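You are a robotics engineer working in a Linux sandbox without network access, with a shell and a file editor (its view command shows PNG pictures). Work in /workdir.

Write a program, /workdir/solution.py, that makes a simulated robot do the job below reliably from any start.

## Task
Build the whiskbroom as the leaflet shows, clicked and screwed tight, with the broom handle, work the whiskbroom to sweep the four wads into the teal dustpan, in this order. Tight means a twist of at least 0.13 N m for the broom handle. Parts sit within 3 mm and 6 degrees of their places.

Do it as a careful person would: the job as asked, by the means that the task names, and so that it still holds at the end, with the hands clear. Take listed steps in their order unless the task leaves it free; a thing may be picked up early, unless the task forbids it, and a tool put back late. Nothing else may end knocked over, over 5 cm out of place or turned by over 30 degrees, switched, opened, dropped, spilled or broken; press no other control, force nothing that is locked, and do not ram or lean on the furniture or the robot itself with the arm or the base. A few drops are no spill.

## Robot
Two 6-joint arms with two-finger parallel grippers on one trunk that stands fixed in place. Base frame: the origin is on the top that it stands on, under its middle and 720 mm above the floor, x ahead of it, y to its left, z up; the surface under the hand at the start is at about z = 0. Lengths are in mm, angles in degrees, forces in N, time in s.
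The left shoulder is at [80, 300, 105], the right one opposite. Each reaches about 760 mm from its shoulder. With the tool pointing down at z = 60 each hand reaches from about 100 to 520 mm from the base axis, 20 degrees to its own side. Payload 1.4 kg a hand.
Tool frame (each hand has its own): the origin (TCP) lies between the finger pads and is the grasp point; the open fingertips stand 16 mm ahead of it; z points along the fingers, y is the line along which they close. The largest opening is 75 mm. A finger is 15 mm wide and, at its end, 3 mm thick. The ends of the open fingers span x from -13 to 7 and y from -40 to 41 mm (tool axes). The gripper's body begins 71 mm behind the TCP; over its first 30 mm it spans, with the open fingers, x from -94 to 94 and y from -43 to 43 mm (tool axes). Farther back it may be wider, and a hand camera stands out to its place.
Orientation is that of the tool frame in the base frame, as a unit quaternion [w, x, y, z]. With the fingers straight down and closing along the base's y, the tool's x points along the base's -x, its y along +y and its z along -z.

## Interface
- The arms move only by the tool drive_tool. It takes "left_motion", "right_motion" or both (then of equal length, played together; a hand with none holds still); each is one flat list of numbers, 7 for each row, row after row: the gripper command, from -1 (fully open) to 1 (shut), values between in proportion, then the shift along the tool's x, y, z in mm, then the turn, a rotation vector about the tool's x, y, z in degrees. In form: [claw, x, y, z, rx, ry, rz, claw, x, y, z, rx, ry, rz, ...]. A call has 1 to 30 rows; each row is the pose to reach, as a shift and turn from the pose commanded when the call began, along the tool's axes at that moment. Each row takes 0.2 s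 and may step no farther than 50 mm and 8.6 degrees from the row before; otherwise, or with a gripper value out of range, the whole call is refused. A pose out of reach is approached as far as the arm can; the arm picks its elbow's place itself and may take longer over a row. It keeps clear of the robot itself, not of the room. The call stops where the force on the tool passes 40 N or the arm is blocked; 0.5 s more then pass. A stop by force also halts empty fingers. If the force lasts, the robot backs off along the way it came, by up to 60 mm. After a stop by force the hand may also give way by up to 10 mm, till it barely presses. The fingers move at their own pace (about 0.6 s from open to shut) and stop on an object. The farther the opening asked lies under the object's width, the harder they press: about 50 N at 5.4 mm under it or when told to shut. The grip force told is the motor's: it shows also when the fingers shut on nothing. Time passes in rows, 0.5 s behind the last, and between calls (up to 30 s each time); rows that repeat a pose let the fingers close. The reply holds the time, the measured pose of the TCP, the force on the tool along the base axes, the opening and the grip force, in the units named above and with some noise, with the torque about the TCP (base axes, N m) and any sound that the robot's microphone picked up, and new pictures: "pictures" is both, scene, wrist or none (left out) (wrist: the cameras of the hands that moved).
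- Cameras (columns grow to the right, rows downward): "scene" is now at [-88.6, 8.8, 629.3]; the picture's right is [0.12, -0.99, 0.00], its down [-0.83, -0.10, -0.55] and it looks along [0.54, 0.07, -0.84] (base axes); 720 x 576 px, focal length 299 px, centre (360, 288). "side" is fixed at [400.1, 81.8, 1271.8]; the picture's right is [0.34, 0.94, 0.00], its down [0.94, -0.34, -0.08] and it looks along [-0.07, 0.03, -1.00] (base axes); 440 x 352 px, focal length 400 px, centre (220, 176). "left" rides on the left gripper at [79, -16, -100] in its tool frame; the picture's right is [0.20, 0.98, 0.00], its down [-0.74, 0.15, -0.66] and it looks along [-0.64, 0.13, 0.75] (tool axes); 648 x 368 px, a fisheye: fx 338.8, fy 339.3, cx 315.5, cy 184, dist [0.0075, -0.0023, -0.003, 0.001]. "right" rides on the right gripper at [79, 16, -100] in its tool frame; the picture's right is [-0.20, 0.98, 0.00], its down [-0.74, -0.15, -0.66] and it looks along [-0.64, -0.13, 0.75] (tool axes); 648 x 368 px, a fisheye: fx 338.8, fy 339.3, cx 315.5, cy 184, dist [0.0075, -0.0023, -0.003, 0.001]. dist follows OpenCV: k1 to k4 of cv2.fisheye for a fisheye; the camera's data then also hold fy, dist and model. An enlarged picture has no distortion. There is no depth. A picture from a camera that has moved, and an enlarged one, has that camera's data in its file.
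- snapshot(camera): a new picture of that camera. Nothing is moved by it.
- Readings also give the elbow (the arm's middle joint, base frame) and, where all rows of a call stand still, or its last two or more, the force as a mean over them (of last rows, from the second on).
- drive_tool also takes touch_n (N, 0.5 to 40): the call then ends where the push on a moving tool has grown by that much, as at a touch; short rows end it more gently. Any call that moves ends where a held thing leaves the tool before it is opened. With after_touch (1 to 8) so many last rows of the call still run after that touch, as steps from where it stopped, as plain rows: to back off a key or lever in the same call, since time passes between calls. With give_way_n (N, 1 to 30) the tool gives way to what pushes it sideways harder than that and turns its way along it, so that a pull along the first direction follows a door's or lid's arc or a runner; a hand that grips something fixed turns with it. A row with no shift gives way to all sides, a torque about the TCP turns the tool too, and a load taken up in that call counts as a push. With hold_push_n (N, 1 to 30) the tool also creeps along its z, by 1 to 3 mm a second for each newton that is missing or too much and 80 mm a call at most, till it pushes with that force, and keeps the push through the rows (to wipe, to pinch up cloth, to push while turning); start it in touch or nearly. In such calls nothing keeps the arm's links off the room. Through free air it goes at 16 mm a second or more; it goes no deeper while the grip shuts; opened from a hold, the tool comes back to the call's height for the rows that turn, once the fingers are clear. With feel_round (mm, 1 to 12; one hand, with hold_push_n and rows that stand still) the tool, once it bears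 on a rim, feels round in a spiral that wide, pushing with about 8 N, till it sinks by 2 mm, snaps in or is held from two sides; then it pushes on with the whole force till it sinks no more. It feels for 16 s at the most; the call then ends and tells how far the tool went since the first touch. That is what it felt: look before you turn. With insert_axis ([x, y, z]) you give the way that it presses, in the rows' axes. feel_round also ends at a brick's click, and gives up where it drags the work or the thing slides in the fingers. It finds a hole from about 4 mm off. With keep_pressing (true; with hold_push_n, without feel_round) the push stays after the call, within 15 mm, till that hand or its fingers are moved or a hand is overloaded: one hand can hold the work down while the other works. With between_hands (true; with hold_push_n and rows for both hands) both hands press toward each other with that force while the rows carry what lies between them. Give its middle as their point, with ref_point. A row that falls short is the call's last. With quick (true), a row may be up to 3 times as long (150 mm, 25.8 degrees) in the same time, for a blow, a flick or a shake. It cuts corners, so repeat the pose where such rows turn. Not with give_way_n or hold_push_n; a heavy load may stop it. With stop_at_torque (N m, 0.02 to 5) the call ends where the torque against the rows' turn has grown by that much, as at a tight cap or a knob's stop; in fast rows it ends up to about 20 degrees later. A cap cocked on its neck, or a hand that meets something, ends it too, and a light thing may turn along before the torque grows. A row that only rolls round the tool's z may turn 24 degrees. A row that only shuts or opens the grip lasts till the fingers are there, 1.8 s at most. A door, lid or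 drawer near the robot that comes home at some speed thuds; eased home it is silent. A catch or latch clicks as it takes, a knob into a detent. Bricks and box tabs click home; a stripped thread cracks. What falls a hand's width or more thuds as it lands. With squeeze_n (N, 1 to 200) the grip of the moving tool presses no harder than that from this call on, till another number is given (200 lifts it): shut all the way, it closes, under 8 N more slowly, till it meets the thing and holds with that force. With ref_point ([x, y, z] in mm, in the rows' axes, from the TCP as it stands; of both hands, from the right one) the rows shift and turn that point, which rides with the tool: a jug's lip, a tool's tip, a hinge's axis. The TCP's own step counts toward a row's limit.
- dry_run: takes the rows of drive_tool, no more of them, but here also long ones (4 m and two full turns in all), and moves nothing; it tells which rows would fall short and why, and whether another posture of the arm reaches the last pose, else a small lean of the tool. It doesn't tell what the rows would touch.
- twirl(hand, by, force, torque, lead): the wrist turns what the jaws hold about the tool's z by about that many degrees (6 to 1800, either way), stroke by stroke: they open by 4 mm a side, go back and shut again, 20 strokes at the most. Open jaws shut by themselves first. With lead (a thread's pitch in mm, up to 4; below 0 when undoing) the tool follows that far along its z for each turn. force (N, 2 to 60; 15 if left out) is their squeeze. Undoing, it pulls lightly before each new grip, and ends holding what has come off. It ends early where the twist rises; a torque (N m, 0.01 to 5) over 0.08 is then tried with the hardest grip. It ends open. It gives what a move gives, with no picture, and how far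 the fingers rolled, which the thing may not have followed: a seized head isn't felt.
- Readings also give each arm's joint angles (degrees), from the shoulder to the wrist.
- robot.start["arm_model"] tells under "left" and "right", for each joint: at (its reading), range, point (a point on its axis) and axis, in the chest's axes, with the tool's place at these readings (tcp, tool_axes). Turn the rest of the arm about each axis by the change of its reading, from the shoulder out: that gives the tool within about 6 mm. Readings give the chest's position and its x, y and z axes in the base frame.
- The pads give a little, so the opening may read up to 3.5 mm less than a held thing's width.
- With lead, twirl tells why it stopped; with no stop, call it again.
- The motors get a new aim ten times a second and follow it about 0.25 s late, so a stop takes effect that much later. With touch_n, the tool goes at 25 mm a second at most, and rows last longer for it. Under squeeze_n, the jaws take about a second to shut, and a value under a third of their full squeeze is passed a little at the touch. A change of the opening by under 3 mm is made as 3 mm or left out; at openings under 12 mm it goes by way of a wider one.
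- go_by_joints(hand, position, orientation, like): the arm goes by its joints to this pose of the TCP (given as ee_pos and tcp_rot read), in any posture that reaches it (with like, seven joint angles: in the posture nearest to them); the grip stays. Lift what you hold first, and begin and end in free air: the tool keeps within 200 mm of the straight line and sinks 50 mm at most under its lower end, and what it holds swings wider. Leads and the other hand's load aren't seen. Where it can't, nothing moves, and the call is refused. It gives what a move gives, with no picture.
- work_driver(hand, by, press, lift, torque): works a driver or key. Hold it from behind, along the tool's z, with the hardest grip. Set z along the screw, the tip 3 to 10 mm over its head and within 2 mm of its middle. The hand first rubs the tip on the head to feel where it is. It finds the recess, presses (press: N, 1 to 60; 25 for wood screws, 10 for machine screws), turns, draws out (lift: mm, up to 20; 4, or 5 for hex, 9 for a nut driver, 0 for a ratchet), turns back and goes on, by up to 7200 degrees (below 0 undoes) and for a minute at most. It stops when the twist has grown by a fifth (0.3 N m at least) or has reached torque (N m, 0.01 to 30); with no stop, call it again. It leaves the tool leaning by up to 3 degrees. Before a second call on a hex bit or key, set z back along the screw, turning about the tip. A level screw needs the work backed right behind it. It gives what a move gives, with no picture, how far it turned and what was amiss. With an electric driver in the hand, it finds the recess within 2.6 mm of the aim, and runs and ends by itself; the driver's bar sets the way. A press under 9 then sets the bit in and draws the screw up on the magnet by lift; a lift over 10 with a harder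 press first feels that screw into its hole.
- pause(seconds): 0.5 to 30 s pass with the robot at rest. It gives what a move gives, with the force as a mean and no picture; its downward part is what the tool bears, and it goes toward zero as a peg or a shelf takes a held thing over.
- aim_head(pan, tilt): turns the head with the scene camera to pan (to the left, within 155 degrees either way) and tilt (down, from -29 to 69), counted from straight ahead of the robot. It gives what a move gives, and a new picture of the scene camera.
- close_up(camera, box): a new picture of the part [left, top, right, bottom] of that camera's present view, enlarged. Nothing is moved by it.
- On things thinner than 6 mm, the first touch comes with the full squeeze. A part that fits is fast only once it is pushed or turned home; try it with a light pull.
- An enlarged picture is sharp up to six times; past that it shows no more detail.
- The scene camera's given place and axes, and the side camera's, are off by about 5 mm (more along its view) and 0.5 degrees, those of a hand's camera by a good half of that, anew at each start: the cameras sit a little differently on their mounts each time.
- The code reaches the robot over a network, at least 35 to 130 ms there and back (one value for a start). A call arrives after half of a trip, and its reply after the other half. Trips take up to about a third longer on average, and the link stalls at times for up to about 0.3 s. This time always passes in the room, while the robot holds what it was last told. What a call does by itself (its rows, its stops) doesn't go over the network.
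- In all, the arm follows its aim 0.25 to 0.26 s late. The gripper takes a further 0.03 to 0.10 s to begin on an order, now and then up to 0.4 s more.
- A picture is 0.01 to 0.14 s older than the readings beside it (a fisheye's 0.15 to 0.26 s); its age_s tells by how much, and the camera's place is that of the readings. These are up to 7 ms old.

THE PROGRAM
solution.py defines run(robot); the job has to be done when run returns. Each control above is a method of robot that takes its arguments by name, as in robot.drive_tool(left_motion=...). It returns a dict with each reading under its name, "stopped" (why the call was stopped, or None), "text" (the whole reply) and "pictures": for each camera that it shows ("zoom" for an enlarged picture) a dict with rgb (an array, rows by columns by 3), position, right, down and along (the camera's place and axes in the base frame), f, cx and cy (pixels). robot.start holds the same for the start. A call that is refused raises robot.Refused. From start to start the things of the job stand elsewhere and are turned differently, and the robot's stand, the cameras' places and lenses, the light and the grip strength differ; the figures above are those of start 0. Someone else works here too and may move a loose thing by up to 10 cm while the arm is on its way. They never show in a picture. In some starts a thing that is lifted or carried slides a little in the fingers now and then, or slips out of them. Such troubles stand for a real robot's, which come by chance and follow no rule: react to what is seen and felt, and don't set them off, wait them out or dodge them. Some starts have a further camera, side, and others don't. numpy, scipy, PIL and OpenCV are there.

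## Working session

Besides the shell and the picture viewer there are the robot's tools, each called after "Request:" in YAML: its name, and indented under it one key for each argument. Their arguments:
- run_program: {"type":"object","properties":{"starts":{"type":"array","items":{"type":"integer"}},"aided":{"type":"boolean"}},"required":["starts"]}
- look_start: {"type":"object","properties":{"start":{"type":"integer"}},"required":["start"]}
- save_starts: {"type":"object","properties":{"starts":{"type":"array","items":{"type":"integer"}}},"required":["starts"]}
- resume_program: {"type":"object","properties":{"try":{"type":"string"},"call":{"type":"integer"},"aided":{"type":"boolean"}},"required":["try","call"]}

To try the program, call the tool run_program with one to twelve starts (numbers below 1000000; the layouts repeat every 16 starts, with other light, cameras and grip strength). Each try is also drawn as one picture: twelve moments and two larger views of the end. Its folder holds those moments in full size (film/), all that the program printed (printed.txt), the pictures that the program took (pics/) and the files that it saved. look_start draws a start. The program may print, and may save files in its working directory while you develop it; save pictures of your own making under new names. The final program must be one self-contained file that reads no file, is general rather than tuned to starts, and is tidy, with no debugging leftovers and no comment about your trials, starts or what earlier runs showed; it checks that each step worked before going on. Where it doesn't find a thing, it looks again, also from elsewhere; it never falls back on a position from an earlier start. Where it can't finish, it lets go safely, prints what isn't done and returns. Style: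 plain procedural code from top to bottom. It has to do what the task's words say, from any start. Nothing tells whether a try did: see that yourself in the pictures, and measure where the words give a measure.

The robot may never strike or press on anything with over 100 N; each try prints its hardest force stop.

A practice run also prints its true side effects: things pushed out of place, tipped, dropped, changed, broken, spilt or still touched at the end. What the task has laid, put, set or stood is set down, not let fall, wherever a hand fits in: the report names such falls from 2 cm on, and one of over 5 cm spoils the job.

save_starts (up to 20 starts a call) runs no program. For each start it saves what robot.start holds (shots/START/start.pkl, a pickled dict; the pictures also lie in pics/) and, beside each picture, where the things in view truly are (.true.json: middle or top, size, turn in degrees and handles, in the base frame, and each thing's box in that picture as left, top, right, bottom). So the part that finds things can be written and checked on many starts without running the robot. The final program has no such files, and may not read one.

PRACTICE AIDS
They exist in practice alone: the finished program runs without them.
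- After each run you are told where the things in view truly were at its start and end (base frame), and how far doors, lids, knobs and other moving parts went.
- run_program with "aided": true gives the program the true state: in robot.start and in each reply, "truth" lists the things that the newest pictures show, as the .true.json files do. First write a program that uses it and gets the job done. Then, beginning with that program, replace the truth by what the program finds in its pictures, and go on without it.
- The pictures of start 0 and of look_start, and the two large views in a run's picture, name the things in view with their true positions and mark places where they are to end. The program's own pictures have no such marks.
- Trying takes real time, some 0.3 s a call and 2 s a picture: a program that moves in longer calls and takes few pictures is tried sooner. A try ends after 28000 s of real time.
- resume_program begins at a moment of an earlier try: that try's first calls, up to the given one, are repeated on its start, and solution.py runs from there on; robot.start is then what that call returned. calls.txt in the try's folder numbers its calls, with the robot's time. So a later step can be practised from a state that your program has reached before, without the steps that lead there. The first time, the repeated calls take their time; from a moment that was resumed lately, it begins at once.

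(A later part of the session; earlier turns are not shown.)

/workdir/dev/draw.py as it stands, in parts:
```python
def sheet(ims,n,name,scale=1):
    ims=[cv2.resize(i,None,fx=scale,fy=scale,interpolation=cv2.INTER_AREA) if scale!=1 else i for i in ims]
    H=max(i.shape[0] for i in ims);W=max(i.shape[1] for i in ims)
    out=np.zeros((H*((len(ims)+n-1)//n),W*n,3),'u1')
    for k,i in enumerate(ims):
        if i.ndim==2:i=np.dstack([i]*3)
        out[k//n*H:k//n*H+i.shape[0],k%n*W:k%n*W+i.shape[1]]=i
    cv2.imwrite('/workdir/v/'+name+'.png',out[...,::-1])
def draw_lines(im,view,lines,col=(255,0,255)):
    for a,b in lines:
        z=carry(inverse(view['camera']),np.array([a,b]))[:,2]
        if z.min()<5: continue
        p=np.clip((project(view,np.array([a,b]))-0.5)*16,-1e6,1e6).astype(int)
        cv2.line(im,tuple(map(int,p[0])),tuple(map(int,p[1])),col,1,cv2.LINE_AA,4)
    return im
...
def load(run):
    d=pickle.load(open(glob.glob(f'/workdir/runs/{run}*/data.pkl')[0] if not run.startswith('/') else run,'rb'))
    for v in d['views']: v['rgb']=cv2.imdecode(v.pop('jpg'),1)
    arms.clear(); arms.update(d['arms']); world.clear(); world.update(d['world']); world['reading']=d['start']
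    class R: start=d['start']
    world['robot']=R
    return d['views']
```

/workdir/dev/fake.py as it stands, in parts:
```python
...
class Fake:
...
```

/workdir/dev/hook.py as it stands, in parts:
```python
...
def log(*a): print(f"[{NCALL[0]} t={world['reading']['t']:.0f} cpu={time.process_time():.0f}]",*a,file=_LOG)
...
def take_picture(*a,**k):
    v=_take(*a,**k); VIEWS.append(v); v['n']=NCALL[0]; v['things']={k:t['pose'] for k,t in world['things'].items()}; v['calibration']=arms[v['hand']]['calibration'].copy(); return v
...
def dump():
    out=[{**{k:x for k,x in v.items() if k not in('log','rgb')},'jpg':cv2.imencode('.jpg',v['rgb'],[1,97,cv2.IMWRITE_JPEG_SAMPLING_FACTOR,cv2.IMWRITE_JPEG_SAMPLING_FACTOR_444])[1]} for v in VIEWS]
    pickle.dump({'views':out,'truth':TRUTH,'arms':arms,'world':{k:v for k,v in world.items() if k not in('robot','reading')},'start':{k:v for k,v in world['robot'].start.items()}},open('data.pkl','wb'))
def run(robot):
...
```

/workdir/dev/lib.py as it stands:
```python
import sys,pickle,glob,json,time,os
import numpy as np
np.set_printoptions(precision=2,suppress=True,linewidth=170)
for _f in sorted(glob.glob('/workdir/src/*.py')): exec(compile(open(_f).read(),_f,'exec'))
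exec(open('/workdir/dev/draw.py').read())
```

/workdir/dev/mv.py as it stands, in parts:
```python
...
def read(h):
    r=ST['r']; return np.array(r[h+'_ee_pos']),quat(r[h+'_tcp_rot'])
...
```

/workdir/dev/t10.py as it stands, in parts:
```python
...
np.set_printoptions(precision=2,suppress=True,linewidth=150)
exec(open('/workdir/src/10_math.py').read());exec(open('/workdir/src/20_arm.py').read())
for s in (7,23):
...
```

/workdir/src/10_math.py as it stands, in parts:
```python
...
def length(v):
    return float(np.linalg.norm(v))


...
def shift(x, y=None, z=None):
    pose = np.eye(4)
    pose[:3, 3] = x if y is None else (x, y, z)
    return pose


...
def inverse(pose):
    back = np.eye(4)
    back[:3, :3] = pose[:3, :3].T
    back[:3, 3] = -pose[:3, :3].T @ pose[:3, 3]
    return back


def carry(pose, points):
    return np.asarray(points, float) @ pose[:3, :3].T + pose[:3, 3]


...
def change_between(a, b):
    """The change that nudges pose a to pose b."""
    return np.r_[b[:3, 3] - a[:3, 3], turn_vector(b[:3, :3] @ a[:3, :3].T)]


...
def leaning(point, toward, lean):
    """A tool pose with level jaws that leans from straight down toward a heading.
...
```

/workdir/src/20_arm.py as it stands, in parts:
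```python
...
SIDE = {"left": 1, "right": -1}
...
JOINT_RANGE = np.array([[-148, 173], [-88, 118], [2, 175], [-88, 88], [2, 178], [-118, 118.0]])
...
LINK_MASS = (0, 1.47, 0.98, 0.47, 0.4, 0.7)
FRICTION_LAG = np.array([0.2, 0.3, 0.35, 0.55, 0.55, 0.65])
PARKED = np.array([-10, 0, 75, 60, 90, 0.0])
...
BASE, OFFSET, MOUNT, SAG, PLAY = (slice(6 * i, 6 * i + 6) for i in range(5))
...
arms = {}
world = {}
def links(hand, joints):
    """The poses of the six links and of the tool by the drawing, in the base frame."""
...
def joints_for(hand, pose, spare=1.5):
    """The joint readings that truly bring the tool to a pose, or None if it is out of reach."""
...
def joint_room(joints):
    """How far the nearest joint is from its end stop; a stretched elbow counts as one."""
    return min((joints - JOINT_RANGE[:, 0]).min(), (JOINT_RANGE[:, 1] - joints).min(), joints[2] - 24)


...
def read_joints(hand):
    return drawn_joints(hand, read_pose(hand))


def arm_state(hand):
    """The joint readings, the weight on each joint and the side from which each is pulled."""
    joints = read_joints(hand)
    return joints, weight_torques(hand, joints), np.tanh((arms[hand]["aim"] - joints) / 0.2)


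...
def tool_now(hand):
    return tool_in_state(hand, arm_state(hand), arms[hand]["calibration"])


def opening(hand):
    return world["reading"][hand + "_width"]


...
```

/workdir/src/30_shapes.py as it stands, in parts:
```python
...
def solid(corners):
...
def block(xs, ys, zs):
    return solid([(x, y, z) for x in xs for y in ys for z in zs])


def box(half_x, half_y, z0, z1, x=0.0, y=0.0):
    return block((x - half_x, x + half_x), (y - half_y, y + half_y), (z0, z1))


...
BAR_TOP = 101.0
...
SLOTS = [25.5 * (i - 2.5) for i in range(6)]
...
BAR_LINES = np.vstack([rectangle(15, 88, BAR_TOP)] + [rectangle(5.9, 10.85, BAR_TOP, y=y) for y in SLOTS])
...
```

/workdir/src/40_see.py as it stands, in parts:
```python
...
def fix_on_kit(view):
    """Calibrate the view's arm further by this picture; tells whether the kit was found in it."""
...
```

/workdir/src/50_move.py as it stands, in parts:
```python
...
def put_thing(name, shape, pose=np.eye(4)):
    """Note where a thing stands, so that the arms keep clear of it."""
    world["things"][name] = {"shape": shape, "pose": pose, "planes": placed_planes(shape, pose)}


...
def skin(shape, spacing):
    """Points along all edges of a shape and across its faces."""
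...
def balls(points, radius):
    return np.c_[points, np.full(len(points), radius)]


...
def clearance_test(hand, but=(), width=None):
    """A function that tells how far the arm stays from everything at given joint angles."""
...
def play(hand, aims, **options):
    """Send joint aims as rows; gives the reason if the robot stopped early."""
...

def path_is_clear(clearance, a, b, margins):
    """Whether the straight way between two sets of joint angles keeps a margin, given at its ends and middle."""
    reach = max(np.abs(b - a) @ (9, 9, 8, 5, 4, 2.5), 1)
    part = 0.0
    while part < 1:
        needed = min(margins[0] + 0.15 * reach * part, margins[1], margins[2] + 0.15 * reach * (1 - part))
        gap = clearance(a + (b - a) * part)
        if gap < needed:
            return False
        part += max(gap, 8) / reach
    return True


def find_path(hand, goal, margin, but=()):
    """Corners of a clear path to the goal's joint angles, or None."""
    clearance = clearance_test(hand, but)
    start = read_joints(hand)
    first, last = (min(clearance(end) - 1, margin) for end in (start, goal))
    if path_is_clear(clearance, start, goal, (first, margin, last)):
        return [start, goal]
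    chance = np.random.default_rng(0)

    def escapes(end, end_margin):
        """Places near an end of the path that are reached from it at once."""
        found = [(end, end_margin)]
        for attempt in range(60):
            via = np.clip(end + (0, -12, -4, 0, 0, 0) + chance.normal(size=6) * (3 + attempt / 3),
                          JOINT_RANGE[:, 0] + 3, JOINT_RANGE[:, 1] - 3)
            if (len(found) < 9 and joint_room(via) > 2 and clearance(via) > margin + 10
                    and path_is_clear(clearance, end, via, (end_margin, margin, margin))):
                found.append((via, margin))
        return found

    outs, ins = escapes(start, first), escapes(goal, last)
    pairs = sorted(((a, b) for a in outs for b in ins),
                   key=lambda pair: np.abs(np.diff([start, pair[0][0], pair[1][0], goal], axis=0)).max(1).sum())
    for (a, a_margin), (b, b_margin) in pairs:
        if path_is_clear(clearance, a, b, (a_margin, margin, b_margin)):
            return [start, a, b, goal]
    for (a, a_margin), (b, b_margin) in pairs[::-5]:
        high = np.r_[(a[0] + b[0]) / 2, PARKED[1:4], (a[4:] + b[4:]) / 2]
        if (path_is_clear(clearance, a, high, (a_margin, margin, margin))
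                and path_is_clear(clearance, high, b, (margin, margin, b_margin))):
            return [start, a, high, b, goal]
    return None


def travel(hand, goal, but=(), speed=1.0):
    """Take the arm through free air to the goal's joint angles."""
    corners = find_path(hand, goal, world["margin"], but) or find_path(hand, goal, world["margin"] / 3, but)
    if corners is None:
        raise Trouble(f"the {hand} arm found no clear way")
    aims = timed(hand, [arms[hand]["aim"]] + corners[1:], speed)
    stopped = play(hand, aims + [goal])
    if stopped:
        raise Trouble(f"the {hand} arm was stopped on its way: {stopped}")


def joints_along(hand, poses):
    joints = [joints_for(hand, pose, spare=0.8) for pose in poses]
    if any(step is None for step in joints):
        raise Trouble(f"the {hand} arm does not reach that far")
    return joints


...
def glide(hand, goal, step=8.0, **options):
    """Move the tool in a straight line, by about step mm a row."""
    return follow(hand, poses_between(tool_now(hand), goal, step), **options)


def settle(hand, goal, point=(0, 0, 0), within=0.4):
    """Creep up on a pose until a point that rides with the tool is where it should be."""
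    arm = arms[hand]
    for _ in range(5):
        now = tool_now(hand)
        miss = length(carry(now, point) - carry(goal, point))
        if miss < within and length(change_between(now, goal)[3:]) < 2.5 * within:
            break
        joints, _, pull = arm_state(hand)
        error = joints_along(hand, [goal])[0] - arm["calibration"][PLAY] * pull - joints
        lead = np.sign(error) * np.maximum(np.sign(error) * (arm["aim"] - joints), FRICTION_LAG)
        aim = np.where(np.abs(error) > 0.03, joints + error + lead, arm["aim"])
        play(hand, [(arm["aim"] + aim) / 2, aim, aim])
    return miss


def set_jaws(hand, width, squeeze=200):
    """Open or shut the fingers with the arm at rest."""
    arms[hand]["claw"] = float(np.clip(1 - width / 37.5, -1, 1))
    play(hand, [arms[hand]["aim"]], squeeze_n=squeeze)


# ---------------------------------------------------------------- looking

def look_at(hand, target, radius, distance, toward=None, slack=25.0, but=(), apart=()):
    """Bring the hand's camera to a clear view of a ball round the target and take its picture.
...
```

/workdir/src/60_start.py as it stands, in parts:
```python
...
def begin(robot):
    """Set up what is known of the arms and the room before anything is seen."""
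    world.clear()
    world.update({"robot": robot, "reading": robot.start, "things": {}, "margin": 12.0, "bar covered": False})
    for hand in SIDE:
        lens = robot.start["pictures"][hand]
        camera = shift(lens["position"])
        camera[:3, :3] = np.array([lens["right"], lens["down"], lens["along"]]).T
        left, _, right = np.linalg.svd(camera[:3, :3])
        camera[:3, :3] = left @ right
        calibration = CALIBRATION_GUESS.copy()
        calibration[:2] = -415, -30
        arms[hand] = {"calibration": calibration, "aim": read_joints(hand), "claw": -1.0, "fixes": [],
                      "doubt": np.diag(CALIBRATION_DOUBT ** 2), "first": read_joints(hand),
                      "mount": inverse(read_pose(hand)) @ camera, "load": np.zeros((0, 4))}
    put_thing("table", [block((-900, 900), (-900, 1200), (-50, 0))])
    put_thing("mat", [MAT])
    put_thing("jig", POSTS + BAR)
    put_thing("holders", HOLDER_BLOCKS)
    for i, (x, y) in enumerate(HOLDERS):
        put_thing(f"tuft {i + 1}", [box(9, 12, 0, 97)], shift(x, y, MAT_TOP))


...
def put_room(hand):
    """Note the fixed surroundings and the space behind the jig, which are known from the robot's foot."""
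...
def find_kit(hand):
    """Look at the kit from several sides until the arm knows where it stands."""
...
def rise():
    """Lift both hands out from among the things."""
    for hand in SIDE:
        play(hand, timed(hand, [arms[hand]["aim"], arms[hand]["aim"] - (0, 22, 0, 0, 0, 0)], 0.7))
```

Request:
run_program:
  starts: [1]

```text
start 1: the program ran to its end; ended at 306 s after 122 calls; force stops 0; side effects: none; picture: runs/011_start1/film.png
truly, at the start (base frame, mm): bristle bar middle [392.0, 36.0, 95.0], turned -89.0 degrees; broom collar middle [246.0, -154.0, 15.0], turned -104.0 degrees; grip sleeve middle [458.0, -228.0, 24.0], turned -178.0 degrees; bristle tuft middle [348.0, 311.0, 58.0], turned -89.0 degrees; bristle tuft middle [349.0, 251.0, 58.0], turned -89.0 degrees; bristle tuft middle [350.0, 191.0, 58.0], turned -89.0 degrees; bristle tuft middle [238.0, 309.0, 58.0], turned -89.0 degrees; bristle tuft middle [239.0, 249.0, 58.0], turned -89.0 degrees; bristle tuft middle [240.0, 189.0, 58.0], turned -89.0 degrees; broom shoulder middle [381.0, -177.0, 47.0], turned -89.0 degrees; broom handle middle [300.0, -155.0, 67.0], turned -89.0 degrees; hanging cap middle [253.0, -307.0, 13.0], turned -16.0 degrees; teal dustpan middle [514.0, 498.0, 32.0], turned -180.0 degrees; orange tissue wad middle [340.0, 446.0, 13.0], turned 157.0 degrees; red tissue wad middle [263.0, 437.0, 13.0], turned 15.0 degrees; small yellow t-shirt middle [606.0, 229.0, 32.0], its own corners (two of the hem, then the upper outer ends) [[527.0, 225.0, 1.0], [599.0, 233.0, 1.0], [655.0, 131.0, 1.0], [551.0, 306.0, 1.0]], the middle of its top edge [690.0, 206.0, 5.0], 21% lying open
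truly, at the end (base frame, mm): bristle bar middle [392.0, 36.0, 95.0], turned -89.0 degrees; broom collar middle [246.0, -154.0, 15.0], turned -104.0 degrees; grip sleeve middle [458.0, -228.0, 24.0], turned -178.0 degrees; bristle tuft middle [348.0, 311.0, 58.0], turned -89.0 degrees; bristle tuft middle [349.0, 251.0, 58.0], turned -89.0 degrees; bristle tuft middle [350.0, 191.0, 58.0], turned -89.0 degrees; bristle tuft middle [238.0, 309.0, 58.0], turned -89.0 degrees; bristle tuft middle [239.0, 249.0, 58.0], turned -89.0 degrees; bristle tuft middle [240.0, 189.0, 58.0], turned -89.0 degrees; broom shoulder middle [381.0, -177.0, 47.0], turned -89.0 degrees; broom handle middle [300.0, -155.0, 67.0], turned -89.0 degrees; hanging cap middle [253.0, -307.0, 13.0], turned -16.0 degrees; teal dustpan middle [514.0, 498.0, 32.0], turned -180.0 degrees; grey project board middle [302.0, 35.0, 49.0], turned -89.0 degrees; whiskbroom leaflet middle [595.0, -146.0, 133.0], turned -89.0 degrees; small yellow t-shirt middle [606.0, 229.0, 32.0], its own corners (two of the hem, then the upper outer ends) [[527.0, 225.0, 1.0], [599.0, 233.0, 1.0], [655.0, 131.0, 1.0], [551.0, 306.0, 1.0]], the middle of its top edge [690.0, 206.0, 5.0], 21% lying open
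```

```bash
cd /workdir; cut -c1-220 runs/011_start1/log.txt
```

```text
[8 t=16 cpu=1] A [4.1 1.5 2.5 2.4 2.  2.5] [0.9 0.5 0.2 0.3 0.4 0.2] [ 1.15 -2.03  0.91] [-0.12 -0.43  0.48  0.33 -0.52 -0.39]
[14 t=27 cpu=1] A [3.6 1.  1.8 0.8 1.8 1.7] [1.1 0.2 0.3 0.2 0.4 0.4] [ 1.47 -0.31  0.78] [ 0.12 -0.3   0.21 -0.33 -0.33 -0.39]
[20 t=38 cpu=1] A [3.1 0.2 1.6 1.9 0.8 0.8] [0.7 0.2 0.4 0.3 0.2 0.2] [0.09 0.46 0.63] [ 0.12 -0.18  0.35 -0.65  0.33 -0.48]
[26 t=49 cpu=1] A [3.1 1.  1.  0.8 1.4 1.4] [1.3 0.1 0.5 0.4 0.3 0.3] [1.18 0.55 0.39] [ 0.12 -0.49  0.42 -0.33  0.33  0.39]
[32 t=65 cpu=1] B [2.8 0.9 1.1 1.4 0.4 1. ] [0.8 0.2 0.4 0.2 0.1 0.2] [-0.65  0.27 -0.69] [ 0.05 -0.35  0.24 -0.48 -0.05 -0.17]
[38 t=82 cpu=1] B [4.  1.3 0.6 2.1 0.7 1.4] [1.1 0.5 0.2 0.3 0.2 0.4] [-0.03  0.19 -1.42] [-0.11 -0.26  0.21 -0.18 -0.22  0.  ]
[44 t=98 cpu=1] B [3.  0.8 0.8 0.7 0.7 0.3] [0.7 0.3 0.2 0.1 0.2 0.1] [0.19 0.26 0.03] [ 0.02 -0.26  0.37 -0.31 -0.1  -0.23]
[50 t=114 cpu=1] B [3.2 0.6 0.6 2.  2.9 2.1] [1.3 0.2 0.1 0.3 0.5 0.3] [ 0.68  1.45 -1.41] [ 0.1  -0.19  0.19 -0.37 -0.13 -0.08]
[56 t=122 cpu=1] C [3.  0.7 0.7 0.8 1.4 2.9] [0.7 0.2 0.2 0.2 0.4 0.5] [ 1.55 -1.13  2.21] [ 0.1  -0.36  0.76 -0.47 -0.13  0.37]
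[62 t=130 cpu=1] C [3.6 0.8 1.  1.  0.4 0.5] [1.  0.3 0.3 0.1 0.1 0.1] [ 0.07  0.29 -0.42] [ 0.02 -0.53  0.65 -1.19  0.64 -0.43]
[68 t=139 cpu=1] C [4.2 1.2 1.9 1.3 0.4 0.4] [0.8 0.4 0.3 0.1 0.1 0.1] [ 0.19 -0.14 -0.27] [ 0.11 -0.3   0.33 -0.14 -0.36 -0.39]
[74 t=147 cpu=1] C [2.6 2.9 2.4 0.8 1.6 2.2] [1.3 0.4 0.6 0.3 0.5 0.3] [-0.22  0.25 -2.21] [ 0.08 -0.12 -0.18  0.45  0.65  0.31]
[80 t=170 cpu=1] D [3.6 1.  0.5 1.1 1.3 1.1] [0.7 0.1 0.3 0.4 0.2 0.1] [ 0.85 -0.63  0.01] [ 0.13 -0.24  0.28 -0.1   0.16  0.07]
[86 t=194 cpu=1] D [3.5 0.9 0.9 0.5 2.1 2.3] [1.2 0.2 0.3 0.1 0.4 0.3] [-1.33  1.29 -1.42] [ 0.09 -0.05  0.06 -0.43  0.17  0.01]
[92 t=217 cpu=1] D [2.6 0.6 0.7 0.5 0.2 0.5] [0.6 0.3 0.  0.1 0.1 0.1] [-0.11  0.16 -0.47] [ 0.17 -0.19  0.18 -0.03  0.23  0.13]
[98 t=240 cpu=1] D [3.5 0.6 1.1 0.7 0.7 1.4] [1.4 0.2 0.2 0.1 0.2 0.3] [ 0.38  1.05 -0.81] [ 0.1  -0.04  0.02 -0.02  0.18  0.18]
[104 t=257 cpu=1] E [3.1 2.7 1.1 0.9 0.5 0.4] [0.7 1.1 0.3 0.1 0.2 0.3] [ 0.15  0.27 -0.29] [ 0.07  0.26 -0.18  0.62 -0.31 -0.49]
[110 t=273 cpu=1] E [3.7 3.1 0.9 0.3 0.5 0.9] [1.1 1.3 0.2 0.1 0.3 0.1] [-0.23  0.39  0.78] [ 0.09  0.09  0.15  0.39 -0.37 -0.63]
[116 t=289 cpu=1] E [3.6 2.4 1.  0.4 0.1 0.4] [0.8 0.9 0.1 0.1 0.3 0.4] [ 0.29 -0.24  0.03] [ 0.07  0.11 -0.06  0.61 -0.29 -0.61]
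[122 t=306 cpu=1] E [3.6 3.3 0.6 0.7 1.5 1.8] [1.4 1.1 0.3 0.2 0.3 0.3] [ 0.28  0.35 -1.71] [ 0.06  0.27 -0.29  0.67 -0.3  -0.45]
```

```bash
cd /workdir; python3 - <<'E'
p='/workdir/src/50_move.py'; s=open(p).read()
a=s.index("def settle"); b=s.index("def set_jaws")
s=s[:a]+'''def settle(hand, goal, point=(0, 0, 0), within=0.6, tries=7):
    """Creep up on a pose until a point that rides with the tool is where it should be.

    Height counts less than the place seen from above. Gives the distance that is left.
    """
    arm = arms[hand]
    for attempt in range(tries + 1):
        now = tool_now(hand)
        miss = length((carry(now, point) - carry(goal, point)) * (1, 1, 0.5))
        if attempt == tries or (miss < within and length(change_between(now, goal)[3:]) < 1.5 * within):
            return miss
        joints, _, pull = arm_state(hand)
        error = joints_along(hand, [goal])[0] - arm["calibration"][PLAY] * pull - joints
        aim = arm["aim"] + error * (0.9 if miss > 2 else 0.65)
        aim = joints + error + np.clip(aim - joints - error, -2.2 * FRICTION_LAG, 2.2 * FRICTION_LAG)
        play(hand, list(np.linspace(arm["aim"], aim, 4)[1:]) + [aim])


'''+s[b:]
s=s.replace('''# ---------------------------------------------------------------- looking''','''def hold(hand, name, in_tool):
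    """Note that a thing now rides in the hand at this pose."""
    shape = world["things"].pop(name)["shape"]
    arms[hand]["held"] = {"name": name, "shape": shape, "pose": in_tool}
    arms[hand]["load"] = balls(carry(in_tool, skin(shape, 9)), 0)


def let_go(hand, width):
    """Open the fingers and note where the held thing was left."""
    held = arms[hand].pop("held")
    put_thing(held["name"], held["shape"], tool_now(hand) @ held["pose"])
    arms[hand]["load"] = np.zeros((0, 4))
    set_jaws(hand, width)


# ---------------------------------------------------------------- looking''')
open(p,'w').write(s)
p='/workdir/src/30_shapes.py'; s=open(p).read()
s=s.rstrip()+'''

# The parts, each with its origin in the middle of its underside as it stands in the broom.
TUFT = [box(5, 10.5, 0, 70.7), box(5.8, 10.7, 70.7, 84.3),
        solid(np.vstack([box(9, 12.2, 84.3, 95.5)["corners"], box(7.5, 10.7, 96, 97)["corners"]]))]


'''
open(p,'w').write(s)
p='/workdir/src/60_start.py'; s=open(p).read()
s=s.replace('[box(9, 12, 0, 97)], shift','TUFT, shift')
open(p,'w').write(s)
E
cat > dev/ready.py <<'E'
def ready(robot,hands=SIDE):
    begin(robot); world['margin']=25
    put_room('left'); rise()
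    put_thing('loose',[block((-210,130),(-410,-110),(0,130))])
    for hand in hands:
        views=find_kit(hand); put_room(hand)
        log(hand,[round(float(v['share']),2) for v in views],len(arms[hand]['fixes']))
        travel(hand,PARKED)
    world['margin']=12
def F(h): return np.array(world['reading'][h+'_force'])
def M(h): return np.array(world['reading'][h+'_moment'])
def text(): return world['reading']['text']
E
sed -i 's#dev/hook.py#dev/hook.py dev/ready.py#' mk
cat > dev/e5.py <<'E'
def experiment(robot):
    ready(robot); h='left'
    look_at('right',(0,20,110),60,190,(.35,1,-.45),slack=10)
    fix_on_kit(take_picture('right'))
    order=[(4,0),(5,1),(6,2),(1,3),(2,4),(3,5)]
    for (k,sl),off in zip(order,[(0,0),(1.5,0),(-1.5,0),(0,1.5),(0,-1.5),(2.5,0)]):
        name=f'tuft {k}'; P=world['things'][name]['pose']; seat=shift(0,SLOTS[sl],BAR_TOP-84.3)
        for lean in range(10,62,2):
            G=leaning((0,0,92),0,lean)@shift(0,0,-9)
            if all(joints_for(h,p@G,4) is not None for p in (P,shift(0,0,50)@P,shift(0,0,95)@seat)): break
        log(name,'lean',lean,clearance_test(h,[name],42)(joints_for(h,P@G)))
        set_jaws(h,42); travel(h,joints_for(h,shift(0,0,30)@P@G)); glide(h,P@G,5); log('settle',settle(h,P@G))
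        take_picture(h,carry(P,(0,0,70)),50)['tag']='pre'
        set_jaws(h,0); log('grip',opening(h),world['reading']['left_grasp_force'],change_between(P@G,tool_now(h)))
        hold(h,name,inverse(tool_now(h))@P); I=arms[h]['held']['pose']
        glide(h,shift(0,0,48)@P@G,6)
        over=shift(*off,86.3)@seat@inverse(I)
        travel(h,joints_for(h,shift(0,0,14)@over)); glide(h,over,3); tip=I[:3,3]; log('settle',settle(h,over,tip))
        def rec(tag):
            for hh in SIDE:
                v=take_picture(hh,(0,SLOTS[sl],112),30); v['tag']=tag; v['part']=tool_now(h)@I
        rec('over')
        for dz in (3,6,10,16):
            st=glide(h,shift(0,0,-dz)@over,1.5); log(dz,carry(tool_now(h),tip)-(0,SLOTS[sl],BAR_TOP),F(h),st)
            if st or carry(tool_now(h),tip)[2]>BAR_TOP+2-dz+4: break
        rec('in')
        if dz<16: 
            log('stuck'); glide(h,over,3); glide(h,shift(-off[0],-off[1],0)@over,1); settle(h,shift(-off[0],-off[1],0)@over,tip)
            a=tool_now(h); st=play(h,[arms[h]['aim']]*3,hold_push_n=8,feel_round=4,insert_axis=[float(x) for x in -a[2,:3]]); log(text()[:400]); arms[h]['aim']=read_joints(h)
        st=glide(h,shift(0,0,17)@seat@inverse(I),5); log('down',carry(tool_now(h),tip)-seat[:3,3],F(h),st)
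        let_go(h,34); log(text()[-150:])
        glide(h,shift(0,0,25)@tool_now(h),6)
        v=take_picture('right',(0,SLOTS[sl],112),30); v['tag']='rel'
        set_jaws(h,0); top=leaning((0,SLOTS[sl],113.7),0,lean)@shift(-5,0,-15.5)
        glide(h,shift(0,0,8)@top,5); settle(h,shift(0,0,8)@top,within=1.5)
        for dz in (4,0,-4,-8,-12):
            st=glide(h,shift(0,0,dz)@top,2); log('press',dz,change_between(top,tool_now(h))[:3],F(h),st,[l for l in text().split('\n') if 'sound' in l or 'click' in l])
            if st: break
        glide(h,shift(0,0,30)@top,6); put_thing(name,TUFT,seat)
        v=take_picture('right',(0,SLOTS[sl],112),30); v['tag']='pressed'
E
./mk e5
```

```text
(no output)
```

Request:
run_program:
  starts: [1]

```text
start 1: the program ran to its end; ended at 104 s after 61 calls; force stops 0; side effects: hb tuft3 is still touched; picture: runs/012_start1/film.png
truly, at the start (base frame, mm): bristle bar middle [392.0, 36.0, 95.0], turned -89.0 degrees; broom collar middle [246.0, -154.0, 15.0], turned -104.0 degrees; grip sleeve middle [458.0, -228.0, 24.0], turned -178.0 degrees; bristle tuft middle [348.0, 311.0, 58.0], turned -89.0 degrees; bristle tuft middle [349.0, 251.0, 58.0], turned -89.0 degrees; bristle tuft middle [350.0, 191.0, 58.0], turned -89.0 degrees; bristle tuft middle [238.0, 309.0, 58.0], turned -89.0 degrees; bristle tuft middle [239.0, 249.0, 58.0], turned -89.0 degrees; bristle tuft middle [240.0, 189.0, 58.0], turned -89.0 degrees; broom shoulder middle [381.0, -177.0, 47.0], turned -89.0 degrees; broom handle middle [300.0, -155.0, 67.0], turned -89.0 degrees; hanging cap middle [253.0, -307.0, 13.0], turned -16.0 degrees; teal dustpan middle [514.0, 498.0, 32.0], turned -180.0 degrees; orange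 tissue wad middle [340.0, 446.0, 13.0], turned 157.0 degrees; red tissue wad middle [263.0, 437.0, 13.0], turned 15.0 degrees; small yellow t-shirt middle [606.0, 229.0, 32.0], its own corners (two of the hem, then the upper outer ends) [[527.0, 225.0, 1.0], [599.0, 233.0, 1.0], [655.0, 131.0, 1.0], [551.0, 306.0, 1.0]], the middle of its top edge [690.0, 206.0, 5.0], 21% lying open
truly, at the end (base frame, mm): bristle bar middle [392.0, 36.0, 95.0], turned -89.0 degrees; broom collar middle [246.0, -154.0, 15.0], turned -104.0 degrees; grip sleeve middle [458.0, -228.0, 24.0], turned -178.0 degrees; bristle tuft middle [348.0, 311.0, 58.0], turned -89.0 degrees; bristle tuft middle [349.0, 251.0, 58.0], turned -89.0 degrees; bristle tuft middle [350.0, 190.0, 105.0], turned -89.0 degrees; bristle tuft middle [238.0, 309.0, 58.0], turned -89.0 degrees; bristle tuft middle [239.0, 249.0, 58.0], turned -89.0 degrees; bristle tuft middle [240.0, 189.0, 58.0], turned -89.0 degrees; broom shoulder middle [381.0, -177.0, 47.0], turned -89.0 degrees; broom handle middle [300.0, -155.0, 67.0], turned -89.0 degrees; hanging cap middle [253.0, -307.0, 13.0], turned -16.0 degrees; teal dustpan middle [514.0, 498.0, 32.0], turned -180.0 degrees; grey project board middle [302.0, 35.0, 49.0], turned -89.0 degrees; whiskbroom leaflet middle [595.0, -146.0, 133.0], turned -89.0 degrees; small yellow t-shirt middle [606.0, 229.0, 32.0], its own corners (two of the hem, then the upper outer ends) [[527.0, 225.0, 1.0], [599.0, 233.0, 1.0], [655.0, 131.0, 1.0], [551.0, 306.0, 1.0]], the middle of its top edge [690.0, 206.0, 5.0], 21% lying open
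ERROR
```

```bash
cd /workdir; cut -c1-260 runs/012_start1/log.txt | head -90
```

```text
[22 t=35 cpu=5] left [0.75, 0.79, 0.83, 0.84, 0.76, 0.85] 6
[43 t=73 cpu=9] right [0.68, 0.86, 0.57, 0.67, 0.8, 0.58] 6
[48 t=84 cpu=10] tuft 4 lean 34 20.003754967222847
[58 t=100 cpu=10] settle 0.8254746007015419
[60 t=102 cpu=10] grip 23.4 51.8 [ 1.1   0.17  0.49  0.05 -0.2   0.24]
[61 t=104 cpu=11] Traceback (most recent call last):
  File "solution.py", line 980, in run
    try: experiment(robot)
         ~~~~~~~~~~^^^^^^^
  File "solution.py", line 1014, in experiment
    travel(h,joints_for(h,shift(0,0,14)@over)); glide(h,over,3); tip=I[:3,3]; log('settle',settle(h,over,tip))
    ~~~~~~^^^^^^^^^^^^^^^^^^^^^^^^^^^^^^^^^^^^
  File "solution.py", line 776, in travel
    raise Trouble(f"the {hand} arm found no clear way")
<run_path>.Trouble: the left arm found no clear way
```

```bash
cd /workdir; python3 - <<'E'
p='/workdir/dev/hook.py'; s=open(p).read()
s=s.replace("'truth':TRUTH,","'truth':TRUTH,'last':{k:v for k,v in world['reading'].items() if k!='pictures'},")
open(p,'w').write(s)
p='/workdir/src/50_move.py'; s=open(p).read()
a=s.index("def path_is_clear"); b=s.index("def travel")
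s=s[:a]+'''def find_path(hand, goal, margin, but=()):
    """Corners of a path to the goal's joint angles that keeps a margin except near its ends, or None."""
    clearance = clearance_test(hand, but)
    ends = (read_joints(hand), goal)
    end_gaps = [clearance(end) - 1.5 for end in ends]

    def is_clear(a, b):
        way, part = max(length((b - a) * JOINT_LEVER), 1), 0.0
        while True:
            joints = a + (b - a) * min(part, 1)
            gap = clearance(joints)
            if gap < min(margin, *(end_gap + 0.04 * length((joints - end) * JOINT_LEVER)
                                   for end, end_gap in zip(ends, end_gaps))):
                return False
            if part >= 1:
                return True
            part += max(0.8 * gap, 8) / way

    if is_clear(*ends):
        return list(ends)
    chance = np.random.default_rng(0)
    trees = [[[end]] for end in ends]
    for attempt in range(700):
        tree, other = trees[attempt % 2], trees[1 - attempt % 2]
        path = tree[chance.integers(len(tree))]
        step = chance.normal(size=6) * chance.uniform(1, 12) * (1, 1, 1, 1, 1.5, 2.5)
        via = path[-1] + step + chance.uniform(-12, 0) * np.array([0, 1, 0, chance.uniform(-1, 0.5), 0, 0])
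        via = np.clip(via, JOINT_RANGE[:, 0] + 2.5, JOINT_RANGE[:, 1] - 2.5)
        if joint_room(via) < 2 or not is_clear(path[-1], via):
            continue
        tree.append(path + [via])
        nearest = min(other, key=lambda path: length((path[-1] - via) * JOINT_LEVER))
        for meeting in (nearest, other[chance.integers(len(other))]):
            if is_clear(via, meeting[-1]):
                corners = (tree[-1] + meeting[::-1])[::1 - 2 * (attempt % 2)]
                short = [0]
                while short[-1] < len(corners) - 1:
                    short.append(next(i for i in range(len(corners) - 1, short[-1], -1)
                                      if i == short[-1] + 1 or is_clear(corners[short[-1]], corners[i])))
                return [corners[i] for i in short]
    return None


'''+s[b:]
open(p,'w').write(s)
p='/workdir/src/20_arm.py'; s=open(p).read()
s=s.replace("FRICTION_LAG = ","JOINT_LEVER = np.array([8, 8, 7, 5, 4, 2.5])\nFRICTION_LAG = ")
open(p,'w').write(s)
E
cat > dev/t17.py <<'E'
exec(open('/workdir/dev/fake.py').read().split("if __name__")[0])
V=load('012_start1'); f=Fake(1); world['robot']=f; h='left'
def setq(h,q):
    T=links(h,q)[-1]; f.cmd[h]=T; f.r[h+'_ee_pos']=T[:3,3]; f.r[h+'_tcp_rot']=Rot.from_matrix(T[:3,:3]).as_quat()[[3,0,1,2]]
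for hh in SIDE: setq(hh,arms[hh]['aim'])
f.r['left_width']=23.4
I=arms[h]['held']['pose']; over=shift(0,SLOTS[0],117)@inverse(I); g=joints_for(h,over)
c=clearance_test(h); print(g,c(g),c(read_joints(h)))
for k in world['things']: print(k,clearance_test(h,[x for x in world['things'] if x!=k])(g))
t=time.time(); print(find_path(h,g,12),time.time()-t)
E
python3 dev/t17.py
```

```text
[ 49.3   37.54  34.21  84.95 113.69  48.32] -19.507676675575112 17.524502566432773
table -19.507676675575112
mat -19.507676675575112
jig -19.507676675575112
holders -19.507676675575112
tuft 1 -19.507676675575112
tuft 2 -19.507676675575112
tuft 3 -19.507676675575112
tuft 5 -19.507676675575112
tuft 6 -19.507676675575112
room -19.507676675575112
leaflet -19.507676675575112
loose -19.507676675575112
[array([ 24.39, -11.72, 111.  ,  50.19, 101.77,  24.3 ]), array([ 29.88, -27.66, 112.96,  56.52,  85.66,  38.43]), array([ 51.72,  32.28,  41.28,  84.11, 107.66,  44.46]), array([ 47.91,  36.99,  33.86,  85.5 , 113.67,  45.83]), array([ 49.3 ,  37.54,  34.21,  84.95, 113.69,  48.32])] 1.624309778213501
```

```bash
cd /workdir; python3 - <<'E'
p='/workdir/src/50_move.py'; s=open(p).read()
s=s.replace('''    if is_clear(*ends):
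        return list(ends)
''','''    if end_gaps[1] < -2:
        return None
    if is_clear(*ends):
        return list(ends)
''')
open(p,'w').write(s)
p='/workdir/dev/e5.py'; s=open(p).read()
s=s.replace("    look_at('right',(0,20,110),60,190,(.35,1,-.45),slack=10)\n","    put_thing('keep',[block((-330,40),(-140,300),(0,500))]); look_at('right',(0,0,110),60,260,(.1,1,-.4),slack=10,but=['keep']); del world['things']['keep']\n")
open(p,'w').write(s)
E
./mk e5
```

```text
(no output)
```

Request:
run_program:
  starts: [1]

```text
start 1: the program ran to its end; ended at 295 s after 188 calls; force stops 0; side effects: none; picture: runs/013_start1/film.png
truly, at the start (base frame, mm): bristle bar middle [392.0, 36.0, 95.0], turned -89.0 degrees; broom collar middle [246.0, -154.0, 15.0], turned -104.0 degrees; grip sleeve middle [458.0, -228.0, 24.0], turned -178.0 degrees; bristle tuft middle [348.0, 311.0, 58.0], turned -89.0 degrees; bristle tuft middle [349.0, 251.0, 58.0], turned -89.0 degrees; bristle tuft middle [350.0, 191.0, 58.0], turned -89.0 degrees; bristle tuft middle [238.0, 309.0, 58.0], turned -89.0 degrees; bristle tuft middle [239.0, 249.0, 58.0], turned -89.0 degrees; bristle tuft middle [240.0, 189.0, 58.0], turned -89.0 degrees; broom shoulder middle [381.0, -177.0, 47.0], turned -89.0 degrees; broom handle middle [300.0, -155.0, 67.0], turned -89.0 degrees; hanging cap middle [253.0, -307.0, 13.0], turned -16.0 degrees; teal dustpan middle [514.0, 498.0, 32.0], turned -180.0 degrees; orange tissue wad middle [340.0, 446.0, 13.0], turned 157.0 degrees; red tissue wad middle [263.0, 437.0, 13.0], turned 15.0 degrees; small yellow t-shirt middle [606.0, 229.0, 32.0], its own corners (two of the hem, then the upper outer ends) [[527.0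, 225.0, 1.0], [599.0, 233.0, 1.0], [655.0, 131.0, 1.0], [551.0, 306.0, 1.0]], the middle of its top edge [690.0, 206.0, 5.0], 21% lying open
truly, at the end (base frame, mm): bristle bar middle [350.0, 31.0, 95.0], turned -90.0 degrees; broom collar middle [203.0, -157.0, 15.0], turned -105.0 degrees; grip sleeve middle [458.0, -228.0, 24.0], turned -178.0 degrees; bristle tuft middle [464.0, 73.0, 12.0], turned -146.0 degrees; bristle tuft middle [350.0, -7.0, 65.0], turned -90.0 degrees; bristle tuft middle [350.0, -33.0, 65.0], turned -90.0 degrees; bristle tuft middle [199.0, 306.0, 58.0], turned -90.0 degrees; bristle tuft middle [199.0, 246.0, 58.0], turned -90.0 degrees; bristle tuft middle [199.0, 186.0, 58.0], turned -90.0 degrees; broom shoulder middle [337.0, -181.0, 47.0], turned -90.0 degrees; broom handle middle [257.0, -159.0, 67.0], turned -90.0 degrees; hanging cap middle [253.0, -307.0, 13.0], turned -16.0 degrees; teal dustpan middle [514.0, 498.0, 32.0], turned -180.0 degrees; grey project board middle [260.0, 31.0, 49.0], turned -90.0 degrees; whiskbroom leaflet middle [595.0, -146.0, 133.0], turned -89.0 degrees; red tissue wad middle [263.0, 437.0, 13.0], turned 15.0 degrees
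ERROR
```

```bash
cd /workdir; cut -c1-260 runs/013_start1/log.txt | head -100
```

```text
[22 t=36 cpu=5] left [0.7, 0.77, 0.82, 0.82, 0.77, 0.82] 6
[41 t=72 cpu=9] right [0.64, 0.8, 0.61, 0.67, 0.8, 0.62] 6
[46 t=84 cpu=10] tuft 4 lean 34 19.886584701119745
[54 t=96 cpu=10] settle 0.5547594792948156
[56 t=98 cpu=10] grip 23.4 52.3 [ 0.38  0.02  1.29 -0.15 -0.37  0.26]
[66 t=117 cpu=10] settle 4.116127602066606
[69 t=119 cpu=10] 3 [ 1.09 -1.43 -0.2 ] [-3.6  4.3 -3.1] None
[70 t=120 cpu=10] 6 [-1.12  0.12 -5.74] [ 5.  -5.6  3.6] None
[71 t=121 cpu=10] 10 [-0.57  1.38 -9.85] [ 4.2 -6.1  4.4] None
[72 t=123 cpu=11] 16 [ -1.17   0.5  -15.49] [ 4.9 -5.1  2.6] None
[75 t=126 cpu=11] down [-1.95  1.74 14.83] [ 4.2 -5.1  1.6] None
[76 t=127 cpu=11] s allow a turn about the tool's z of: [50.0, -70.0]
chest position: [0.1, -0.0, 105.0]
chest axes: [[1.0, 0.0, 0.0], [0.0, 1.0, 0.0], [0.0, 0.0, 1.0]]
[82 t=134 cpu=11] press 4 [-1.84  0.28  2.43] [ 4.5 -5.6  3. ] None []
[83 t=135 cpu=11] press 0 [0.11 0.95 1.61] [-2.   0.4  1.5] None []
[84 t=136 cpu=11] press -4 [0.08 0.54 0.52] [-0.2 -2.5 12. ] None []
[85 t=138 cpu=11] press -8 [ 0.34  0.76 -0.8 ] [-4.5 -1.  15.8] None []
[86 t=140 cpu=11] press -12 [-0.12  0.84 -2.31] [-5.5  3.4 18.5] None []
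[88 t=142 cpu=11] tuft 5 lean 30 19.647048008864317
[98 t=158 cpu=11] settle 0.6752576680268295
[100 t=160 cpu=11] grip 23.4 52.2 [-0.36  0.96  0.21 -0.14  0.52  0.12]
[110 t=177 cpu=11] settle 1.295820046526784
[113 t=178 cpu=11] 3 [ 0.6   0.95 -1.98] [ 5.4 -5.7  3.8] None
[114 t=179 cpu=11] 6 [ 0.9   0.44 -4.64] [ 5.2 -6.5  4.5] None
[115 t=181 cpu=11] 10 [-0.21 -0.72 -9.08] [ 4.8 -4.8  3.2] None
[116 t=182 cpu=11] 16 [  0.77   0.59 -15.3 ] [ 4.2 -5.7  4.3] None
[119 t=185 cpu=11] down [-1.94  0.19 15.18] [ 4.6 -5.3  2. ] None
[120 t=186 cpu=11]  allow a turn about the tool's z of: [170.0, -70.0]
chest position: [0.1, -0.0, 105.0]
chest axes: [[1.0, 0.0, 0.0], [0.0, 1.0, 0.0], [0.0, 0.0, 1.0]]
[126 t=193 cpu=11] press 4 [-0.35  0.71  3.69] [-0.7  0.8  1.6] None []
[127 t=194 cpu=11] press 0 [-0.94  0.36  1.84] [ 1.7 -2.4  5.4] None []
[128 t=195 cpu=11] press -4 [-0.    1.09  0.55] [-2.5  2.2 10.4] None []
[129 t=197 cpu=11] press -8 [ 0.16  1.59 -1.54] [-2.5  0.  17.2] None []
[130 t=199 cpu=11] press -12 [-0.22  0.98 -2.4 ] [-4.3  1.7 19.9] None []
[132 t=201 cpu=11] tuft 6 lean 28 36.55504612201524
[139 t=212 cpu=11] settle 0.4882583646640935
[141 t=214 cpu=11] grip 23.4 52.0 [ 0.43  0.64 -0.42  0.11 -0.31 -0.25]
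[145 t=222 cpu=11] settle 0.5310362343701448
[148 t=224 cpu=11] 3 [-3.29  0.47 -0.36] [ 3.  -4.6  6.6] None
[149 t=225 cpu=11] 6 [-2.66  1.66 -0.84] [ 2.  -2.4  7.3] None
[150 t=227 cpu=11] 10 [-2.42  1.65 -1.42] [ 0.7 -1.4 14.8] None
[152 t=227 cpu=12] stuck
[155 t=246 cpu=12] t: 246.3
left_ee_pos: [387.5, 26.2, 197.6]
left_tcp_rot: [0.249, -0.029, 0.968, -0.016]
left_force: [-4.6, 3.2, 5.0]
left_mean force: [-1.71, 0.28, 10.09]
left_moment: [-0.03, 0.02, 0.05]
left_width: 23.7
left_grasp_force: 52.2
left_joint angles: [43.2, 23.7, 0.0, 60.2, 73.6, 108.6, 43.0]
left_elbow: [152.1, 213.9, 347.0]
right_ee_pos: [399.1, -170.7, 232.7]
right_tcp_rot: [-0.419, 0.674, -0.604, 
[156 t=250 cpu=12] down [50.65 -6.88 30.16] [6.6 1.6 7.6] None
[157 t=251 cpu=12]  allow a turn about the tool's z of: [170.0, -70.0]
chest position: [0.1, -0.0, 105.0]
chest axes: [[1.0, 0.0, 0.0], [0.0, 1.0, 0.0], [0.0, 0.0, 1.0]]
[169 t=266 cpu=12] press 4 [-8.24  4.04 -4.93] [ 3.4 -2.5  2.6] None []
[170 t=268 cpu=12] press 0 [-6.59  4.69 -7.2 ] [ 1.4 -2.1 -0.1] None []
[171 t=270 cpu=12] press -4 [ -8.88   4.27 -13.43] [ 4.  -2.4  1.5] None []
[172 t=271 cpu=12] press -8 [ -6.76   4.14 -15.58] [ 4.5 -4.   2. ] None []
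[173 t=273 cpu=12] press -12 [ -8.29   3.95 -19.15] [-0.4 -0.7  0.1] None []
[175 t=276 cpu=12] tuft 1 lean 24 19.941917842305173
[185 t=292 cpu=12] settle 7.096459884833185
[187 t=293 cpu=12] grip 0.0 36.4 [-6.12  3.57 -1.2   0.85  1.33  0.08]
[188 t=295 cpu=12] Traceback (most recent call last):
  File "solution.py", line 979, in run
    try: experiment(robot)
         ~~~~~~~~~~^^^^^^^
  File "solution.py", line 1013, in experiment
    travel(h,joints_for(h,shift(0,0,14)@over)); glide(h,over,3); tip=I[:3,3]; log('settle',settle(h,over,tip))
    ~~~~~~^^^^^^^^^^^^^^^^^^^^^^^^^^^^^^^^^^^^
  File "solution.py", line 773, in travel
    corners = find_path(hand, goal, world["margin"], but) or find_path(hand, goal, world["margin"] / 3, but)
              ~~~~~~~~~^^^^^^^^^^^^^^^^^^^^^^^^^^^^^^^^^^
  File "solution.py", line 730, in find_path
    end_gaps = [clearance(end) - 1.5 for end in ends]
                ~~~~~~~~~^^^^^
  File "solution.py", line 676, in clearance
    own = robot_balls(hand, joints, width)
  File "solution.py", line 653, in robot_balls
    poses = links(hand, joints + arm["calibration"][OFFSET])
                        ~~~~~~~^~~~~~~~~~~~~~~~~~~~~~~~~~~~
TypeError: unsupported operand type(s) for +: 'NoneType' and 'float'
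```

```bash
cd /workdir; cat > dev/t16.py <<'E'
exec(open('/workdir/dev/lib.py').read())
V=load('013_start1')
ims=[]
W=[v for v in V if v.get('tag') in('over','in','rel','pressed')]
for v in W[:18]:
    im=(255*(v['rgb']/255.)**.7).astype('u1'); draw_lines(im,v,BAR_LINES,(0,255,0))
    if 'part' in v: draw_lines(im,v,carry(v['part'],TUFT[0]['edges']))
    ims.append(im)
sheet([ims[i] for i in(0,1,2,4,5,6,7,8,12,13,14,15)],4,'a',.6)
d=pickle.load(open('runs/013_start1/data.pkl','rb')); print(d['last']['text'][-1200:]); print(list(d['last']))
E
python3 dev/t16.py
```

```text
t: 295.4
left_ee_pos: [230.6, 190.2, 158.3]
left_tcp_rot: [0.179, -0.026, 0.983, -0.005]
left_force: [-1.6, 1.8, -2.5]
left_moment: [-0.06, -0.04, 0.03]
left_width: 0.0
left_grasp_force: 36.3
left_joint angles: [35.0, -22.7, 0.0, 114.6, 70.9, 101.6, 36.3]
left_elbow: [-7.0, 346.9, 349.2]
right_ee_pos: [399.3, -170.7, 233.0]
right_tcp_rot: [-0.42, 0.674, -0.603, -0.076]
right_force: [0.8, -0.2, 0.4]
right_moment: [0.0, 0.04, -0.05]
right_width: 74.9
right_grasp_force: 0.1
right_joint angles: [11.5, -10.2, 0.0, 100.8, 49.8, 55.7, -72.2]
right_elbow: [33.9, -304.9, 364.9]
left joints allow a turn about the tool's z of: [170.0, -80.0]
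chest position: [0.1, -0.0, 105.0]
chest axes: [[1.0, 0.0, 0.0], [0.0, 1.0, 0.0], [0.0, 0.0, 1.0]]
['stopped', 'text', 't', 'left_ee_pos', 'left_tcp_rot', 'left_force', 'left_moment', 'left_width', 'left_grasp_force', 'left_joint angles', 'left_elbow', 'right_ee_pos', 'right_tcp_rot', 'right_force', 'right_moment', 'right_width', 'right_grasp_force', 'right_joint angles', 'right_elbow', "left joints allow a turn about the tool's z of", 'chest position', 'chest axes']
```

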